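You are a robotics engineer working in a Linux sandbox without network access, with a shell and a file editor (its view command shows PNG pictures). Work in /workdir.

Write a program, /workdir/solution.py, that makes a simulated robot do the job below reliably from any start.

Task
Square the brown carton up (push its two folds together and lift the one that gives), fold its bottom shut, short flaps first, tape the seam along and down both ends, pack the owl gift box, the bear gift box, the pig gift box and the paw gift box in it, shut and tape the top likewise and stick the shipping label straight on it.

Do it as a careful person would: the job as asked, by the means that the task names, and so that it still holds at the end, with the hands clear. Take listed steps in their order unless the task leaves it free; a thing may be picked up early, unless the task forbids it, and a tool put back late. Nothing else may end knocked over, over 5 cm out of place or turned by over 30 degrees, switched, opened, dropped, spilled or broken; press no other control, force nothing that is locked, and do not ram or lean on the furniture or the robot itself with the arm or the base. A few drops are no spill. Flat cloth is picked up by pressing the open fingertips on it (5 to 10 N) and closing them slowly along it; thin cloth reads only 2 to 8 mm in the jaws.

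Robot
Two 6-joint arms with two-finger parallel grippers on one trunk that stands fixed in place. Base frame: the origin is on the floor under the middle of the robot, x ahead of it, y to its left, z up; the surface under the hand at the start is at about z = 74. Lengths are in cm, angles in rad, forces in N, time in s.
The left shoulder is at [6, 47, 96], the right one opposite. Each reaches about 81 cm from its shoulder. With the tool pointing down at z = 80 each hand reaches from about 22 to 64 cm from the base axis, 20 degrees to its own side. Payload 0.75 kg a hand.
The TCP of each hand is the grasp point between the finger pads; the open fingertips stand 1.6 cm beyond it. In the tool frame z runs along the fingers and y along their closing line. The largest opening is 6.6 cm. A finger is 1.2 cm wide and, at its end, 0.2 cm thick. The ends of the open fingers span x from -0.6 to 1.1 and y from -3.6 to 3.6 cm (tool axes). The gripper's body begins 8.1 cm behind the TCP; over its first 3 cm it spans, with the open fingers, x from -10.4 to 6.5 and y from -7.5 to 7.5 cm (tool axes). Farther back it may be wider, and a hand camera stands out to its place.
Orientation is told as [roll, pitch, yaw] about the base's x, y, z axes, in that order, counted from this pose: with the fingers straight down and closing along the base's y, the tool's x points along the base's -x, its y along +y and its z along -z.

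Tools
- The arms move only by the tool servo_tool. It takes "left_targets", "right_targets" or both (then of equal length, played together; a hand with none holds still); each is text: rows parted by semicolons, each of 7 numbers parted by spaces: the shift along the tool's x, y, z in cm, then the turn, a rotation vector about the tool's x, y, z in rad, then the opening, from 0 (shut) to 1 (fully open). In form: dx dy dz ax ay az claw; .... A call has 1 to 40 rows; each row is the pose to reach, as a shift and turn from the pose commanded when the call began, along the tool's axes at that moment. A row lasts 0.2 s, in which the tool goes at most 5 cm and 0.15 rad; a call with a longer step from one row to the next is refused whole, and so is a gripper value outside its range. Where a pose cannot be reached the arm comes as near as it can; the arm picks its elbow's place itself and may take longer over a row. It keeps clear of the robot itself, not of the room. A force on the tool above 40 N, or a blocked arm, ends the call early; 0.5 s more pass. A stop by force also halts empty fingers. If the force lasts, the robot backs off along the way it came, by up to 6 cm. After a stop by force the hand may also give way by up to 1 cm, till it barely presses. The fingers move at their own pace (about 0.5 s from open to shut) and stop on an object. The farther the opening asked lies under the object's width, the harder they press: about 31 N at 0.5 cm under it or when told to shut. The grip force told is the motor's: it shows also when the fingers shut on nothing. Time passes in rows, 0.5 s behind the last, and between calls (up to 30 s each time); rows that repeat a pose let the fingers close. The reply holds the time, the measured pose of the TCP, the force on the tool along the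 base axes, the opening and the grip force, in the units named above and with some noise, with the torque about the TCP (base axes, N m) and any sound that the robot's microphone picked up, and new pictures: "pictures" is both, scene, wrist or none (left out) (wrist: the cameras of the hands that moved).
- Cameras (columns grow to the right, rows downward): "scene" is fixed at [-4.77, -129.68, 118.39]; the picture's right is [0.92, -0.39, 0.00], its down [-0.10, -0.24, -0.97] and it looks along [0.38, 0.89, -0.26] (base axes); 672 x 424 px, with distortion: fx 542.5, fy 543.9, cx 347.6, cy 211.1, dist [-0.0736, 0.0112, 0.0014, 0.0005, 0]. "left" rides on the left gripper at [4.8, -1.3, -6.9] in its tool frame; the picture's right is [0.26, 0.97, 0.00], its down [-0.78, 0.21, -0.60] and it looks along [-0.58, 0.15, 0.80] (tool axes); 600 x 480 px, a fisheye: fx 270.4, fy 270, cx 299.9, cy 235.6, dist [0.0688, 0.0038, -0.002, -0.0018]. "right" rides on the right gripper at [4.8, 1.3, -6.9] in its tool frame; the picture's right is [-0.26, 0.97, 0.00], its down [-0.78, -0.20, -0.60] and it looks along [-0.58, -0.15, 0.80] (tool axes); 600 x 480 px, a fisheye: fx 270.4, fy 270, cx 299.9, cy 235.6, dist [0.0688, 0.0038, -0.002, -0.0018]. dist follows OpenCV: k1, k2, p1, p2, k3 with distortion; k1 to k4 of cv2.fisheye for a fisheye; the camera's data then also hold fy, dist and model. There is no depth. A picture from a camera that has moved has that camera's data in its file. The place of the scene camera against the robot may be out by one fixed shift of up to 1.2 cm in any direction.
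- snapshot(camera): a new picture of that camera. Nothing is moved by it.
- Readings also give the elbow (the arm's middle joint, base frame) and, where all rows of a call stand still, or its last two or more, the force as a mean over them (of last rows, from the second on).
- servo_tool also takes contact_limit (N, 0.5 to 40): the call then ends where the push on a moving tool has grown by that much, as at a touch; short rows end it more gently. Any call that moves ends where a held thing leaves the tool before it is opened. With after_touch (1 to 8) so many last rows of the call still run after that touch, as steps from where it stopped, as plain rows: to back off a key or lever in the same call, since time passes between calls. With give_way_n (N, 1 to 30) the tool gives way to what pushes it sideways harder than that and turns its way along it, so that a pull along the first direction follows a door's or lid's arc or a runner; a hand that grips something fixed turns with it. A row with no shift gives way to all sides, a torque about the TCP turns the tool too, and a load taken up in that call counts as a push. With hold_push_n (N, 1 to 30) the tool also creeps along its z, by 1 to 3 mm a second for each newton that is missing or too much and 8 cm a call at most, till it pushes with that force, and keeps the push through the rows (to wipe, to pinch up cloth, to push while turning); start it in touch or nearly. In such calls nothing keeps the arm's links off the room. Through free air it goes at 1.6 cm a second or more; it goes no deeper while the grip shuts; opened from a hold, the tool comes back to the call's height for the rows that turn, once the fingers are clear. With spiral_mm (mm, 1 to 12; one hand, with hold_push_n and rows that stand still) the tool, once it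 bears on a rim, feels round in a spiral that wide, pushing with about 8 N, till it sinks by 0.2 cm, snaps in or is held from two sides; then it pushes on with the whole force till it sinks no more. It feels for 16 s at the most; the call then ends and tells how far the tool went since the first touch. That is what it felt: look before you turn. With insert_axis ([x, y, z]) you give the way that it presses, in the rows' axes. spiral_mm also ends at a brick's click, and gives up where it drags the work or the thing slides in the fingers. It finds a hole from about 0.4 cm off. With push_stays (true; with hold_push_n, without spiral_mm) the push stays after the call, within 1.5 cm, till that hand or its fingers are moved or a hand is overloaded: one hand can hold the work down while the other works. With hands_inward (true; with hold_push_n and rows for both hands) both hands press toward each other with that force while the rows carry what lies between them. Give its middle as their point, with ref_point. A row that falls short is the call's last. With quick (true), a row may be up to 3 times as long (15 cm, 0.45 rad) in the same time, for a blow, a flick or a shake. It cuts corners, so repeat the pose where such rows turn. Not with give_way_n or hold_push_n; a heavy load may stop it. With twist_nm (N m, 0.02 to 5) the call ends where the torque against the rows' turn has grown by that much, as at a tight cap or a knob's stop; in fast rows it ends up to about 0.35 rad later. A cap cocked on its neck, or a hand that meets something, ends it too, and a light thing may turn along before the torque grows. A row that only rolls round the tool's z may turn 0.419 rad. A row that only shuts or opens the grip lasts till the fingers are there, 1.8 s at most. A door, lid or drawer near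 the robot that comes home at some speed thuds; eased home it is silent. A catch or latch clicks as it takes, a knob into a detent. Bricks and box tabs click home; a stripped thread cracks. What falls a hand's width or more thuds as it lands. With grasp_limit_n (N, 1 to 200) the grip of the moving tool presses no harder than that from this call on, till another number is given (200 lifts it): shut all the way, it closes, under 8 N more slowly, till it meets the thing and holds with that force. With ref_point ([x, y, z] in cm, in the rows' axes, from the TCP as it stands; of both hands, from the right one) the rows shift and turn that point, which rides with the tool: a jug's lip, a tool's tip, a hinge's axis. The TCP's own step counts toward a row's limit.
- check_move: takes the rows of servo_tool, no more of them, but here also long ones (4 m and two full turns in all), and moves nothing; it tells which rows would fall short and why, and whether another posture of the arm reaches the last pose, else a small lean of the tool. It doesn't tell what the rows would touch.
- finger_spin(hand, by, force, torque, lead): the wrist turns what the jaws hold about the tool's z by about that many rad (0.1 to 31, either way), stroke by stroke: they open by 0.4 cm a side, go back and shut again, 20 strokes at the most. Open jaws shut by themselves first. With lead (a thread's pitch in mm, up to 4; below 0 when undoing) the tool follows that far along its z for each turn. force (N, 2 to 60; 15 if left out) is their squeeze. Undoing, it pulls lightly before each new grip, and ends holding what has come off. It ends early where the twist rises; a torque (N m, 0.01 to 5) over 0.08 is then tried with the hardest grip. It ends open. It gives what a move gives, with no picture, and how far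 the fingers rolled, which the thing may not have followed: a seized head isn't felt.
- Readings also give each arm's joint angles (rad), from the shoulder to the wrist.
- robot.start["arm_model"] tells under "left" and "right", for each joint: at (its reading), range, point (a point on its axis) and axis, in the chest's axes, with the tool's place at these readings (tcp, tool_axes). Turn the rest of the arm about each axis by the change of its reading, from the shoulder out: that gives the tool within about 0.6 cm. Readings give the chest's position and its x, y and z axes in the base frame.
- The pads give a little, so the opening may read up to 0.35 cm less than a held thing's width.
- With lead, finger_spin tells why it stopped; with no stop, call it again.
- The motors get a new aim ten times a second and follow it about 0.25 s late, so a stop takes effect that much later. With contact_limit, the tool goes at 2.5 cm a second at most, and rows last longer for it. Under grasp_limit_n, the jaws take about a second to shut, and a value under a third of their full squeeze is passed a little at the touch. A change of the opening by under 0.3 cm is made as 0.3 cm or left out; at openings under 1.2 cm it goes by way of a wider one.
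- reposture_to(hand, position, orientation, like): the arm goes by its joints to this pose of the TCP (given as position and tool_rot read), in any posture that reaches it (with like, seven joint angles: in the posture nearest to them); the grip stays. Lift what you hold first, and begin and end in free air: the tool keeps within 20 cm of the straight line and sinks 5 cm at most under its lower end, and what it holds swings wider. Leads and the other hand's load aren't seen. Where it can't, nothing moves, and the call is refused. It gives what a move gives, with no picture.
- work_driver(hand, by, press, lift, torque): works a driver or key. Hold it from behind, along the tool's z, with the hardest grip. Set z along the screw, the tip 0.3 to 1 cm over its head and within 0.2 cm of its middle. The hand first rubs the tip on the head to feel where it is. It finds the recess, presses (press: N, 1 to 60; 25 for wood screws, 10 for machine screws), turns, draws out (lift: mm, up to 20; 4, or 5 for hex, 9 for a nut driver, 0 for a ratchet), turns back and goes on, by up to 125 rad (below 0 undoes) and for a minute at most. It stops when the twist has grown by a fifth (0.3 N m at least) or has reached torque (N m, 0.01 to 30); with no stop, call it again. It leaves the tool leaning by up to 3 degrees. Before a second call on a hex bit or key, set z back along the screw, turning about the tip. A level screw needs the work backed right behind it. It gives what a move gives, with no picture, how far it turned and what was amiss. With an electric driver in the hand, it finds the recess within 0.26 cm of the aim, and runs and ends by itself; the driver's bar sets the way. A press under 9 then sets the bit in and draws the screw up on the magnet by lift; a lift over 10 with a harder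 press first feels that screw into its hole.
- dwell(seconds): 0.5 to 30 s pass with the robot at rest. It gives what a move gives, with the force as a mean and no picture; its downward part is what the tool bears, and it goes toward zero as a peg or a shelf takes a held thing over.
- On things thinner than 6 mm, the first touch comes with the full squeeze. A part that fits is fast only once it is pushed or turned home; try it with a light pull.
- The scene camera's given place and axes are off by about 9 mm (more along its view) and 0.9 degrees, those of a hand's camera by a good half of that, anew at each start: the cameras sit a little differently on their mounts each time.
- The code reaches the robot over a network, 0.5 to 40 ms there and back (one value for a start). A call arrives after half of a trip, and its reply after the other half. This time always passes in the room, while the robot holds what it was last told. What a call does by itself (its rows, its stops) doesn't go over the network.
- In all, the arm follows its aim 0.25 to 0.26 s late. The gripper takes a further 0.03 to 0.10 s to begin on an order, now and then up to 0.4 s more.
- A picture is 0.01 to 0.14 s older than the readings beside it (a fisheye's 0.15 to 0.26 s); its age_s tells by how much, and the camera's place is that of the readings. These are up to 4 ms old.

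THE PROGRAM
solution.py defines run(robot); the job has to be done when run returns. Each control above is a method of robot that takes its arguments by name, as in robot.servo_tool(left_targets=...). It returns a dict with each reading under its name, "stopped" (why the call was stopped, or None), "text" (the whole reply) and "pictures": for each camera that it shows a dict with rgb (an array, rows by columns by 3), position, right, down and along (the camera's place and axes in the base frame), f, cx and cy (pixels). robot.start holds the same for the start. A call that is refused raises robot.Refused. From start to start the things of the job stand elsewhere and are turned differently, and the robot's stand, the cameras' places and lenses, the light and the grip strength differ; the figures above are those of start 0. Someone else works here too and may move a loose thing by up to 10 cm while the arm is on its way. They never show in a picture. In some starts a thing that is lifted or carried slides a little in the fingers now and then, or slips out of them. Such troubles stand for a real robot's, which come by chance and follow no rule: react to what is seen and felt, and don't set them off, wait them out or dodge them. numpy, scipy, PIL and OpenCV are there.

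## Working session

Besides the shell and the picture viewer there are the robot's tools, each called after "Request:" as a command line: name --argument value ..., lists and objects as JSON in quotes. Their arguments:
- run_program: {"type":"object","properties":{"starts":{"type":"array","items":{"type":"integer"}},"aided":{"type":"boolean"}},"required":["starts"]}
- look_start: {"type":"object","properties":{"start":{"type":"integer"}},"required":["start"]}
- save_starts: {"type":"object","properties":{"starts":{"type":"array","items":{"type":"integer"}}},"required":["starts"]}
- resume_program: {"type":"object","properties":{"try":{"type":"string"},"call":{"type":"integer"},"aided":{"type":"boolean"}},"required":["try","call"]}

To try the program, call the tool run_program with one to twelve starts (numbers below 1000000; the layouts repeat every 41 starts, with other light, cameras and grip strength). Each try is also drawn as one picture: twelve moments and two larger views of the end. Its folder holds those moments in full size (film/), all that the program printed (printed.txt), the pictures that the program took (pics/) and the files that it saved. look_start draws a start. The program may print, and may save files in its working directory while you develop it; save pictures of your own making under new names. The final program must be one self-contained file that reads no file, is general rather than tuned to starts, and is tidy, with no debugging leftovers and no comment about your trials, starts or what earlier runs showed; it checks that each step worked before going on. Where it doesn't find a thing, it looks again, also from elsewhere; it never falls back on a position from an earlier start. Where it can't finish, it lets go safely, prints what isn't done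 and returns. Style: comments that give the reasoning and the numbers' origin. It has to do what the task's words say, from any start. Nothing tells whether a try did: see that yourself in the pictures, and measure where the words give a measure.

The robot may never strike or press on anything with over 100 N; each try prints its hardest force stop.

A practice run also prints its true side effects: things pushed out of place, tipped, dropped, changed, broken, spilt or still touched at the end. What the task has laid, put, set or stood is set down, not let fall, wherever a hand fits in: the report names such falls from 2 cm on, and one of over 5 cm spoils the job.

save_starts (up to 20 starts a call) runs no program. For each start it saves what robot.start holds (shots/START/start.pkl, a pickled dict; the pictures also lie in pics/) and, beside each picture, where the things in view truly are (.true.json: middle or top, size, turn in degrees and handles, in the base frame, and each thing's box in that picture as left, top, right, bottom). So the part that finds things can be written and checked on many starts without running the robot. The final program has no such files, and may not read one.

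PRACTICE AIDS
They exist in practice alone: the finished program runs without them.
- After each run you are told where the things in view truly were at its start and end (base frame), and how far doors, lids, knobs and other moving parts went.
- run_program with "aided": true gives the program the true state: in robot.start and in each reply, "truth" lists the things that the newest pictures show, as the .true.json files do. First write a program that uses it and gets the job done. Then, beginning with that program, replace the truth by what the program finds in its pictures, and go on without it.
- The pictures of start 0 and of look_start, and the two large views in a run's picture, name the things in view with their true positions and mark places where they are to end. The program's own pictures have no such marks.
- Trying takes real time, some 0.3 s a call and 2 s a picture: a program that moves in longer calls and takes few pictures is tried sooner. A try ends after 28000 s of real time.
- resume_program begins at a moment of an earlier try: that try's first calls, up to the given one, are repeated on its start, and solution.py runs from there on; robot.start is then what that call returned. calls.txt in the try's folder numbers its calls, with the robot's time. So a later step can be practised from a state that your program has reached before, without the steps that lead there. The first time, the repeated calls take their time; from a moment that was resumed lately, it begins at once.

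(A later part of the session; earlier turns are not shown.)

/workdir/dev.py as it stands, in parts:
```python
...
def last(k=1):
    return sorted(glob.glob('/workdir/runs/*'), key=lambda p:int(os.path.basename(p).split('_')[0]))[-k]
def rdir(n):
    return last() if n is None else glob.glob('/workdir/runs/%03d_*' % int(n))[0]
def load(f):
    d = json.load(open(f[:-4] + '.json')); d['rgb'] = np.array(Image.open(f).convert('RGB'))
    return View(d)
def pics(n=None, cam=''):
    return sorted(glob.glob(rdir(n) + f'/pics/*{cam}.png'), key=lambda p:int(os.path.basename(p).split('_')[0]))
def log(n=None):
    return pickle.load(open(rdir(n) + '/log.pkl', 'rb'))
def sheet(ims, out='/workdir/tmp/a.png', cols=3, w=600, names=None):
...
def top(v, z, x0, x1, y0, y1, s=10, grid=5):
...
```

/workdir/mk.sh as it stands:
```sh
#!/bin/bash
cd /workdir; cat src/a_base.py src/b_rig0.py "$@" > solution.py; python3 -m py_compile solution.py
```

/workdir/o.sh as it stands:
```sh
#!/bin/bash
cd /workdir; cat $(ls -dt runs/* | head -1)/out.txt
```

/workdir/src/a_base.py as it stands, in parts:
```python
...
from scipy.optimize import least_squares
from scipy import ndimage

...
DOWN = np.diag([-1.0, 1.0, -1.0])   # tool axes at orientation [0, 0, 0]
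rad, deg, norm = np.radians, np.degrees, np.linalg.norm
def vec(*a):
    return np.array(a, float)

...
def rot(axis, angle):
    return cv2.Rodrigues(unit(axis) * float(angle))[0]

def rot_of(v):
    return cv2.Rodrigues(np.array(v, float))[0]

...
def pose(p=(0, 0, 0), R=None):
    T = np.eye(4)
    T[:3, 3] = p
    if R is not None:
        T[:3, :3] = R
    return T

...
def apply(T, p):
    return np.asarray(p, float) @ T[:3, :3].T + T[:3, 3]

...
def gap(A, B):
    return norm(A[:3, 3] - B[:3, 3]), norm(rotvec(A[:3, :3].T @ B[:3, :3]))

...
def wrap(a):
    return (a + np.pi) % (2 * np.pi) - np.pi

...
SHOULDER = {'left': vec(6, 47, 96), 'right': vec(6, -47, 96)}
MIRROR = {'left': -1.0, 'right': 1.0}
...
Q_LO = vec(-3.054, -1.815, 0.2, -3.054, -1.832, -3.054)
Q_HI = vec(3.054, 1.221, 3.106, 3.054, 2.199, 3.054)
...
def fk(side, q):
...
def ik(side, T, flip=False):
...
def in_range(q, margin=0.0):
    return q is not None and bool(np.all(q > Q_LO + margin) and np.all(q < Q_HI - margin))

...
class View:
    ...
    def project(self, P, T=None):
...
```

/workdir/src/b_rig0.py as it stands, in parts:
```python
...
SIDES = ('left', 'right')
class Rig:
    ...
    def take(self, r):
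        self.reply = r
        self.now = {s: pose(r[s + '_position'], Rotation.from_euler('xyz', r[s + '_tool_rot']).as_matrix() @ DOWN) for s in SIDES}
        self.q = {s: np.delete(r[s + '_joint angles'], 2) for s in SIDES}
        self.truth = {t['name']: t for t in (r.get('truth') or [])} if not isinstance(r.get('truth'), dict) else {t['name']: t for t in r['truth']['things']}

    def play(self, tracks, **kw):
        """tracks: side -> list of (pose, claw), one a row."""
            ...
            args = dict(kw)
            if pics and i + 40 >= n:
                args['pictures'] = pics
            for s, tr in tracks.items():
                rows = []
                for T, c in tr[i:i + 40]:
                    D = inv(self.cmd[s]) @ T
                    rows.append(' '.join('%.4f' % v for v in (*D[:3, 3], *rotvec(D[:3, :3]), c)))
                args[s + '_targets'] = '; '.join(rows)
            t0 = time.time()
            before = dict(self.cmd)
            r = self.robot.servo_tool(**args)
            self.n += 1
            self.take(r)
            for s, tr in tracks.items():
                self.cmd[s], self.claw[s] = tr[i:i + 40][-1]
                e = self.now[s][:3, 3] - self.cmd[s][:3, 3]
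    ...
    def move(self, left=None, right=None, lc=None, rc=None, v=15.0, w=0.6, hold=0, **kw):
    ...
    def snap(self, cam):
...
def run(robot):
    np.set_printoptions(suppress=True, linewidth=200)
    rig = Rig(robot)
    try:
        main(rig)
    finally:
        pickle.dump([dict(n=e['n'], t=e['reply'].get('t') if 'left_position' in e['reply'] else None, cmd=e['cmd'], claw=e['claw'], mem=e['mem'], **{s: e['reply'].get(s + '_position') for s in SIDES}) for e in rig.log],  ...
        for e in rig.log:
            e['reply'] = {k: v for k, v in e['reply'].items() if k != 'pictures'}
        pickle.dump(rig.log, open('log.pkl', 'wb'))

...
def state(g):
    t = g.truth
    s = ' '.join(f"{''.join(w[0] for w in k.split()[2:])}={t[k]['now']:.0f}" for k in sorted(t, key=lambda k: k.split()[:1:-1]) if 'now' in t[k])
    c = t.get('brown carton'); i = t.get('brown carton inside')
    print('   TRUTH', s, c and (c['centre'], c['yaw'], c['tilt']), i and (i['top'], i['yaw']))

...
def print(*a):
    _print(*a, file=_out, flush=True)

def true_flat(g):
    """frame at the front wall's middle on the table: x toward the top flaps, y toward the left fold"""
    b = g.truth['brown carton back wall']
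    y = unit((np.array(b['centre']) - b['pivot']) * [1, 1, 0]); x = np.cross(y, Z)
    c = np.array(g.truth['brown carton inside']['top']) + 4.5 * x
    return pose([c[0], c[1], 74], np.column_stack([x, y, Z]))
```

View /workdir/tmp/a.png

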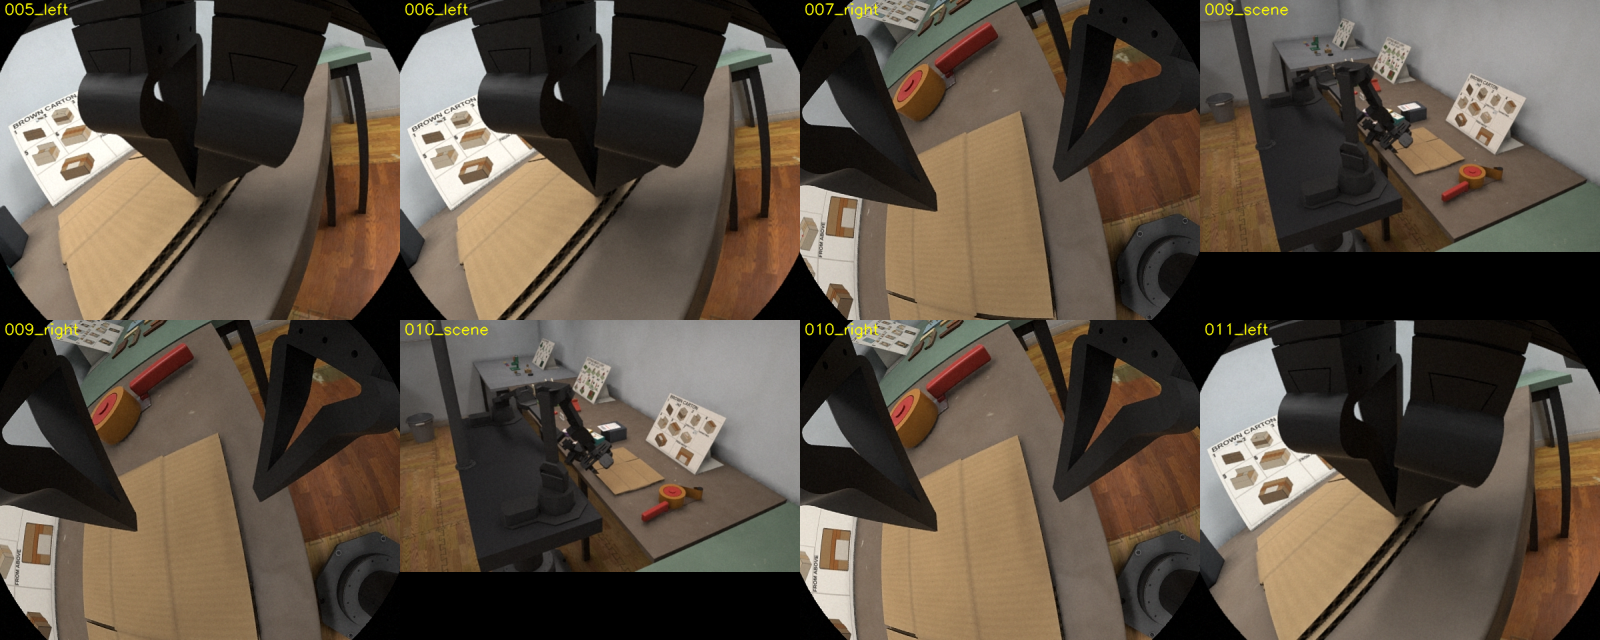

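```bash
cd /workdir; cat > tmp/t.py <<'E'
from dev import *
# orthographic-ish views of the right hand in its tool planes, from scene pictures
ims=[]
def plane(v,T,a,b,ra,rb,s=11):
    A=np.arange(*ra,1/s);B=np.arange(*rb,1/s)
    P=np.zeros((len(B),len(A),3));P[...,a],P[...,b]=np.meshgrid(A,B)
    uv=v.project(apply(T,P)).astype(np.float32); im=cv2.remap(v.rgb,uv[...,0],uv[...,1],cv2.INTER_CUBIC); im=(255*(im/255)**.5).astype(np.uint8)
    for x in range(ra[0],ra[1]+1):
        for z in range(rb[0],rb[1]+1):
            if x%2==0 and z%2==0: cv2.drawMarker(im,(int((x-ra[0])*s),int((z-rb[0])*s)),(255,0,0) if x%10==0==z%10 else (0,255,0),0,5 if x%10==0==z%10 else 2)
    return im
for i in (7,35):
    s=pickle.load(open(f'shots/{i}/start.pkl','rb')); v=View(s['pictures']['scene'])
    T=pose(s['right_position'], Rotation.from_euler('xyz', s['right_tool_rot']).as_matrix() @ DOWN)
    ims.append(plane(v,T,0,2,(-14,22),(-28,4)))
r=log(7)[8]['reply']; T=pose(r['right_position'], Rotation.from_euler('xyz', r['right_tool_rot']).as_matrix() @ DOWN)
ims.append(plane(load(pics(7,'scene')[3]),T,1,2,(-18,18),(-28,4)))
ims.append(top(load('shots/39/pics/000_scene.png'),83.3,-30,40,-70,70,3.5,10))
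ims.append(top(load('shots/18/pics/000_scene.png'),83.3,-30,40,-70,70,3.5,10))
ims.append(top(load('shots/0/pics/000_scene.png'),83.3,-30,40,-70,70,3.5,10))
sheet(ims,cols=3,w=490)
E
python3 tmp/t.py 2>&1 | tail -3; PYTHONPATH=. python3 tmp/t.py
```

```text
Traceback (most recent call last):
  File "/workdir/tmp/t.py", line 1, in <module>
    from dev import *
  File "/workdir/dev.py", line 2, in <module>
    exec(open('/workdir/src/a_base.py').read())
    ~~~~^^^^^^^^^^^^^^^^^^^^^^^^^^^^^^^^^^^^^^^
  File "<string>", line 2, in <module>
ModuleNotFoundError: No module named 'cv2'
```

View /workdir/tmp/a.png

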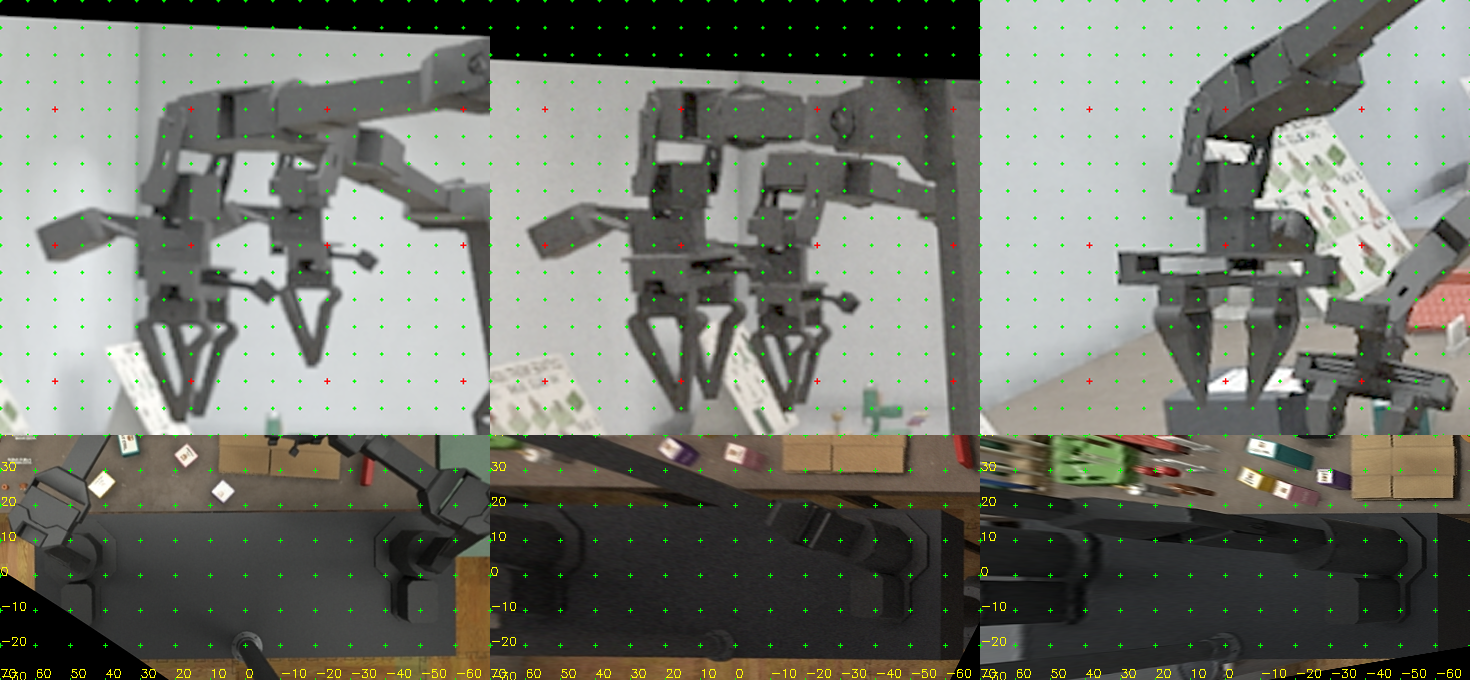

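```bash
cd /workdir; cat >> src/a_base.py <<'E'

def ik_near(side, T, q0):
    best = None
    for flip in (False, True):
        q = ik(side, T, flip)
        if q is not None:
            q[[3, 5]] = q0[[3, 5]] + wrap(q[[3, 5]] - q0[[3, 5]])
            if best is None or np.abs(q - q0).sum() < np.abs(best - q0).sum():
                best = q
    return best

# ---- body: balls (x, y, z, radius) in the tool frame
FINGER = np.array([[0, .3, 1.3, .32], [.5, .3, 1.3, .32], [-.2, .45, .3, .5], [.6, .45, .3, .5], [-.25, .8, -1, .8], [.65, .8, -1, .8],
                   [-.3, 1.25, -2.7, 1.25], [.7, 1.25, -2.7, 1.25], [-.4, 1.9, -5, 1.9], [.6, 1.9, -5, 1.9], [0, 2, -7.2, 2.1]])
PALM = np.array([[x, y, -9.4, 1.7] for x in (-.9, .9) for y in (-6.2, -3.7, -1.2, 1.2, 3.7, 6.2)] +
                [[0, 0, z, 3.1] for z in (-12, -14.5, -17)] + [[0, 0, -20, 3.3], [-4.5, 0, -12.5, 2], [-8.6, 0, -11.6, 2.8], [3.3, 0, -8.8, 1.5]])

def hand_balls(side, claw):
    f = FINGER + [0, 3.3 * claw, 0, 0]
    return np.vstack([f, f * [1, -1, 1, 1], PALM, [5.3, 1.3 * MIRROR[side], -7.6, 1.4]])

def arm_balls(side, q, claw):
    T, elbow, wrist = fk(side, q)
    b = hand_balls(side, claw)
    b[:, :3] = apply(T, b[:, :3])
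    knee = SHOULDER[side] + rot(Z, MIRROR[side] * q[0]) @ rot(Y, q[1]) @ vec(0, 0, 30)
    s = np.linspace(0, 1, 10)[:, None]
    rods = np.vstack([wrist + s * (elbow - wrist), knee + s * (SHOULDER[side] - knee)])
    return np.vstack([b, np.column_stack([rods, [3.2] * 4 + [2.4] * 5 + [3.6, 3.2] + [2.4] * 7 + [4.5] * 2])])

def block(centre, size, R=None):
    return pose(centre, R), np.array(size, float) / 2

def to_block(balls, blk):
    T, half = blk
    d = np.abs((balls[:, :3] - T[:3, 3]) @ T[:3, :3]) - half
    return norm(np.maximum(d, 0), axis=1) + np.minimum(d.max(axis=1), 0) - balls[:, 3]

def to_balls(a, b):
    return (cdist(a[:, :3], b[:, :3]) - a[:, 3:] - b[:, 3]).min(axis=1)

STAND = block([-2.5, 0, 80.3], [41, 120, 6])
E
sed -i 's/^from scipy import ndimage/from scipy import ndimage\nfrom scipy.spatial.distance import cdist/' src/a_base.py
cat >> src/b_rig0.py <<'E'

def go(g, left=None, right=None, lc=None, rc=None, flip=None, **kw):
    """free move, straight in joint space"""
    goal = {s: (T, c) for s, T, c in (('left', left, lc), ('right', right, rc)) if T is not None}
    Q = {}; n = 1
    for s, (T, c) in list(goal.items()):
        q0 = ik_near(s, g.cmd[s], g.q[s])
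        q1 = [q for q in (ik(s, T, f) for f in ((False, True) if not flip or s not in flip else (flip[s],))) if in_range(q)]
        assert q1, ('no ik', s, ik(s, T))
        q1 = min(q1, key=lambda q: np.abs(q - q0).sum())
        if q0[4] * q1[4] < 0:
            r = g.robot.reposture_to(hand=s, position=list(T[:3, 3]), orientation=list(Rotation.from_matrix(T[:3, :3] @ DOWN).as_euler('xyz')), like=list(np.insert(q1, 2, 0)))
            g.take(r); g.n += 1; g.cmd[s] = T; q0 = q1
            print(f'#{g.n} reposture', s, g.q[s], q1.round(2), r['stopped'], gap(g.now[s], T))
        Q[s] = q0, q1
        P = [fk(s, q0 + (q1 - q0) * f)[0] for f in np.linspace(0, 1, 21)]
        n = max(n, int(np.ceil(20 * max(max(gap(a, b)[0] / 4, gap(a, b)[1] / 0.14) for a, b in zip(P, P[1:])))), int(np.abs(q1 - q0).max() / 0.2))
    return g.play({s: [(fk(s, q0 + (q1 - q0) * (i + 1) / n)[0], g.claw[s] if goal[s][1] is None else goal[s][1]) for i in range(n)] for s, (q0, q1) in Q.items()}, **kw)
E
cat > dry.py <<'E'
"""dry.py START | dry.py RUN CALL(log n): run solution.py on an ideal robot, report limits and near collisions"""
import sys, os, pickle, json, glob
import numpy as np
os.chdir('/workdir/tmp')
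ns = {}
exec(open('/workdir/solution.py').read(), ns); globals().update({k: v for k, v in ns.items() if k != 'print' and not k.startswith('__')})
class Fake:
    class Refused(Exception): pass
    def __init__(s, start):
        s.start = start; s.n = 0
        s.q = {a: np.delete(start[a + '_joint angles'], 2) for a in SIDES}
        s.T = {a: pose(start[a + '_position'], Rotation.from_euler('xyz', start[a + '_tool_rot']).as_matrix() @ DOWN) for a in SIDES}
        s.c = {a: start[a + '_width'] / 6.6 for a in SIDES}; s.t = start['t']; s.hist = []
    def reply(s):
        r = dict(s.start); r['t'] = s.t; r['stopped'] = None
        for k in list(r):
            if ' hand ' in k: del r[k]
        for a in SIDES:
            r[a + '_position'] = list(s.T[a][:3, 3]); r[a + '_tool_rot'] = list(Rotation.from_matrix(s.T[a][:3, :3] @ DOWN).as_euler('xyz'))
            r[a + '_joint angles'] = list(np.insert(s.q[a], 2, 0)); r[a + '_width'] = s.c[a] * 6.6
        return r
    def snapshot(s, camera): s.n += 1; return s.reply()
    def dwell(s, seconds): s.n += 1; return s.reply()
    def reposture_to(s, hand, position, orientation, like):
        s.n += 1; s.q[hand] = np.delete(like, 2); s.T[hand] = fk(hand, s.q[hand])[0]; print(f'#{s.n} reposture {hand}'); return s.reply()
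    def servo_tool(s, **kw):
        s.n += 1
        rows = {a: [[float(x) for x in r.split()] for r in kw[a + '_targets'].split(';')] for a in SIDES if a + '_targets' in kw}
        T0 = dict(s.T); w = {}
        def note(k, v, i):
            if k not in w or v < w[k][0]: w[k] = (round(float(v), 2), i)
        n = len(next(iter(rows.values())))
        for i in range(n):
            for a in rows:
                r = rows[a][i]; T = T0[a] @ pose(r[:3], rot_of(r[3:6]))
                d = gap(T, s.T[a]); assert d[0] <= 5 and d[1] <= .15 or kw.get('quick'), (s.n, i, d)
                s.T[a] = T; s.c[a] = r[6]; q = ik_near(a, T, s.q[a])
                if q is None: note(a + ' far', -1, i); continue
                if np.abs(q - s.q[a]).max() > .5: note(a + ' jump', -np.abs(q - s.q[a]).max(), i)
                s.q[a] = q; m = np.minimum(q - Q_LO, Q_HI - q)
                if m.min() < .04: note(f'{a} q{m.argmin()}', m.min(), i)
            B = {a: arm_balls(a, s.q[a], s.c[a]) for a in SIDES}
            d = to_balls(B['left'], B['right']).min()
            if d < 2: note('arms', d, i)
            for a in rows:
                d = to_block(B[a], STAND).min()
                if d < 1.5: note(a + ' stand', d, i)
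                d = (B[a][22:, 2] - B[a][22:, 3]).min() - 74
                if d < 1: note(a + ' table', d, i)
        s.t += .2 * n + .5; s.hist.append((s.n, dict(s.q), dict(s.c)))
        if w or '-v' in sys.argv: print(f'#{s.n} rows={n}', w, *[(a[0], s.q[a].round(2).tolist()) for a in rows])
        return s.reply()
a = [x for x in sys.argv[1:] if x != '-v']
base = pickle.load(open(f'/workdir/shots/{int(a[0]) % 41 if len(a) == 1 else 0}/start.pkl', 'rb'))
if len(a) == 1:
    base['truth'] = sum([json.load(open(f))['things'] for f in glob.glob(f'/workdir/shots/{int(a[0]) % 41}/pics/*.true.json')], [])
    f = Fake(base)
else:
    L = pickle.load(open(glob.glob('/workdir/runs/%03d_*' % int(a[0]))[0] + '/log.pkl', 'rb'))
    tr = {}
    for e in L:
        if e['n'] <= int(a[1]):
            for t in e['reply'].get('truth') or []: tr[t['name']] = t
            if 'left_position' in e['reply']: last = e
    st = dict(last['reply']); st['pictures'] = base['pictures']; st['truth'] = list(tr.values())
    f = Fake(st); f.T = dict(last['cmd'])
try: run(f)
finally:
    print('dry end', f.n, 'calls', round(f.t), 's'); pickle.dump(f.hist, open('hist.pkl', 'wb'))
E
cat > exp/e7.py <<'E'
def main(g):
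    C = true_flat(g)
    def P(p, side_lean, lean, claw, roll):
        R = rot(X, -rad(side_lean)) @ rot(Y, -rad(lean)) @ rot(Z, rad(roll)) @ DOWN
        out = R[:, 1] * np.sign(-R[0, 1])
        return C @ pose(np.array(p) - 1.6 * R[:, 2] - 3.3 * claw * out - R[:, 0] * (0.8 if R[2, 0] < 0 else -0.3), R)
    L = lambda *p: P(p, 35, 35, 0, -90)
    R = lambda *p: P(p, 0, 30, 1, 90)
    go(g, left=L(-14.5, -2, 3), right=R(-14.5, -23, 3), lc=0)
    g.move(left=L(-14.5, -2, -1.5), contact_limit=4)
    g.move(left=L(-14.5, -2, 1.2), right=R(-14.5, -23, 0.2), v=3)
    g.move(left=L(-12.0, -2, 0.5), v=2, pictures='wrist')
    g.move(left=L(-11.8, -2, -1.3), v=2, pictures='wrist')
    g.move(right=R(-11.7, -23, 0.2), v=2, pictures='wrist')
    for z, y in ((2, -22.9), (7, -21.4)):
        g.move(right=R(-11.5, y, z), v=3, pictures='both'); state(g)
    g.snap('left')
E
./mk.sh exp/e7.py; python3 dry.py 18 -v
```

```text
#1 rows=19 {'left stand': (0.91, 18)} ('l', [1.32, 1.0, 1.11, -1.01, 0.54, 0.71]) ('r', [0.58, 0.13, 2.61, -1.74, 0.28, 0.69])
#2 rows=2 {'left stand': (0.86, 1), 'left table': (0.08, 1)} ('l', [1.32, 1.1, 1.07, -1.11, 0.51, 0.82])
#3 rows=5 {'left stand': (0.91, 0), 'left table': (0.62, 0)} ('l', [1.32, 1.04, 1.1, -1.05, 0.53, 0.76]) ('r', [0.58, 0.26, 2.61, -2.13, 0.33, 1.1])
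#4 rows=7 {'left stand': (1.27, 0)} ('l', [1.27, 1.08, 1.04, -1.01, 0.5, 0.69])
#5 rows=5 {'left table': (0.28, 4)} ('l', [1.27, 1.12, 1.01, -1.04, 0.49, 0.72])
#6 rows=7 {} ('r', [0.51, 0.29, 2.52, -2.08, 0.29, 0.98])
#7 rows=4 {} ('r', [0.51, 0.22, 2.52, -1.82, 0.26, 0.71])
#8 rows=9 {} ('r', [0.57, 0.05, 2.47, -1.02, 0.32, -0.07])
dry end 9 calls 16 s
```

Request:
run_program --starts '[18]' --aided true

```text
start 18: the program ran to its end; ended at 17 s after 9 calls; force stops 1, the hardest at 51 N; side effects: none; picture: runs/013_start18/film.png
truly, at the start (base frame, cm): brown carton middle [46.5, -13.0, 74.2], turned -90.0 degrees; owl gift box middle [49.5, 10.6, 76.1], turned 104.0 degrees; brown carton inside top [42.0, -13.0, 82.3], turned -90.0 degrees; bear gift box middle [48.0, 21.0, 75.6], turned -149.0 degrees; pig gift box middle [36.9, 7.4, 75.7], turned -16.0 degrees; paw gift box middle [38.5, 27.8, 75.4], turned -40.0 degrees; shipping label middle [58.5, 11.5, 81.5], turned -90.0 degrees; brown carton left bottom flap middle [37.8, -10.0, 74.8], turned to 0.0 degrees (shut 90.0, open 0.0); brown carton front bottom flap middle [37.4, -13.0, 74.2], turned to 0.0 degrees (shut 90.0, open 0.0); brown carton left wall middle [46.5, -10.0, 74.8], turned to 2.0 degrees (shut 90.0, open 0.0); brown carton back bottom flap middle [37.4, -29.0, 75.1], turned to 0.0 degrees (shut 90.0, open 0.0); label feeder middle [61.1, 11.5, 77.7], turned -90.0 degrees; brown carton right bottom flap middle [37.7, -32.0, 74.5], turned to -0.0 degrees (shut 90.0, open 0.0); brown carton back wall middle [46.5, -29.0, 75.1], turned to 178.0 degrees (shut 90.0, open 0.0); brown carton left top flap middle [55.2, -10.0, 74.8], turned to 0.0 degrees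 (shut 90.0, open 0.0); brown carton front top flap middle [55.6, -13.0, 74.2], turned to 0.0 degrees (shut 90.0, open 0.0)
truly, at the end (base frame, cm): owl gift box middle [49.5, 10.6, 76.1], turned 104.0 degrees; brown carton inside top [43.8, -12.6, 82.4], turned -93.0 degrees; bear gift box middle [48.0, 21.0, 75.6], turned -149.0 degrees; pig gift box middle [36.9, 7.4, 75.7], turned -16.0 degrees; paw gift box middle [38.5, 27.8, 75.4], turned -40.0 degrees; shipping label middle [58.5, 11.5, 81.5], turned -90.0 degrees; brown carton front bottom flap middle [39.2, -12.3, 74.2], turned to -0.0 degrees (shut 90.0, open 0.0); brown carton left bottom flap middle [39.7, -9.3, 74.8], turned to 0.0 degrees (shut 90.0, open 0.0); brown carton right bottom flap middle [38.5, -31.3, 74.5], turned to -0.0 degrees (shut 90.0, open 0.0); brown carton back bottom flap middle [38.2, -28.3, 75.2], turned to -0.9 degrees (shut 90.0, open 0.0); brown carton right wall middle [47.2, -31.8, 74.5], turned to 2.0 degrees (shut 90.0, open 0.0); brown carton back wall middle [47.4, -28.8, 75.1], turned to 178.0 degrees (shut 90.0, open 0.0); brown carton left wall middle [48.5, -9.8, 74.8], turned to 2.0 degrees (shut 90.0, open 0.0); brown carton right top flap middle [55.9, -32.3, 74.5], turned to 0.0 degrees (shut 90.0, open 0.0); brown carton back top flap middle [56.5, -29.3, 75.1], turned to 0.0 degrees (shut 90.0, open 0.0); brown carton left top flap middle [57.2, -10.3, 74.8], turned to 0.0 degrees (shut 90.0, open 0.0)
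truly, parts that move: brown carton left bottom flap turns from 90 (shut) to 0 (open) degrees: 0 at the start, 0 to 0 on the way, 0 at the end; brown carton front bottom flap turns from 90 (shut) to 0 (open) degrees: 0 at the start, -0.1 to 0 on the way, -0 at the end; brown carton left wall turns from 90 (shut) to 0 (open) degrees: 2 at the start, 2 to 2.4 on the way, 2 at the end; brown carton back bottom flap turns from 90 (shut) to 0 (open) degrees: 0 at the start, -0.9 to 0 on the way, -0.9 at the end; brown carton right bottom flap turns from 90 (shut) to 0 (open) degrees: -0 at the start, -0 to -0 on the way, -0 at the end; brown carton back wall turns from 90 (shut) to 0 (open) degrees: 178 at the start, 177.6 to 178 on the way, 178 at the end; brown carton left top flap turns from 90 (shut) to 0 (open) degrees: 0 at the start, 0 to 0 on the way, 0 at the end; brown carton front top flap turns from 90 (shut) to 0 (open) degrees: 0 at the start, 0 to 0 on the way, 0 at the end
```

```bash
cd /workdir; ./o.sh; python3 dev.py all 4 400
```

```text
#1 t=4 l p=31.1 -14.8 78.4 e=0.0 0.2 -0.2 er=1 F=-1 3 1 w=0.0
#1 t=4 r p=34.1 -34.8 80.1 e=0.1 0.4 0.1 er=1 F=2 1 -2 w=6.6
#2 t=6 l p=31.1 -14.8 75.8 e=0.0 0.1 1.8 er=1 F=-0 1 4 w=0.0
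   STOPPED stopped in row 2 (left hand): touch
#3 t=8 l p=31.1 -14.7 75.8 e=-0.0 0.2 -0.9 er=1 F=1 -4 -1 w=0.0
#3 t=8 r p=34.2 -34.6 77.4 e=0.1 0.6 0.2 er=1 F=0 0 0 w=6.6
#4 t=10 l p=33.4 -14.8 76.5 e=-0.2 0.1 0.5 er=1 F=-2 4 2 w=0.0
#5 t=11 l p=33.4 -15.6 76.1 e=-0.4 -0.7 1.9 er=2 F=-3 4 9 w=0.0
#6 t=13 r p=34.6 -34.8 77.3 e=-2.3 0.4 0.0 er=2 F=-6 -3 14 w=6.6
   STOPPED stopped in row 7 (right hand): the force on the tool passed its limit at 51 N (the readings are from after the stop); the commanded pose is now the measured one
#7 t=15 r p=36.6 -35.5 78.4 e=-0.5 -0.4 -0.6 er=1 F=0 0 -1 w=6.6
   TRUTH bbf=-1 fbf=-0 lbf=0 rbf=-0 btf=0 ltf=0 rtf=0 bw=178 lw=2 rw=2 None ([43.9, -12.6, 82.4], -93.0)
#8 t=17 r p=36.7 -34.0 83.3 e=-0.4 -0.4 -0.8 er=1 F=-0 -1 -2 w=6.6
   TRUTH bbf=-1 fbf=-0 lbf=0 rbf=-0 btf=0 ltf=0 rtf=0 bw=178 lw=2 rw=2 None ([43.8, -12.6, 82.4], -93.0)
```

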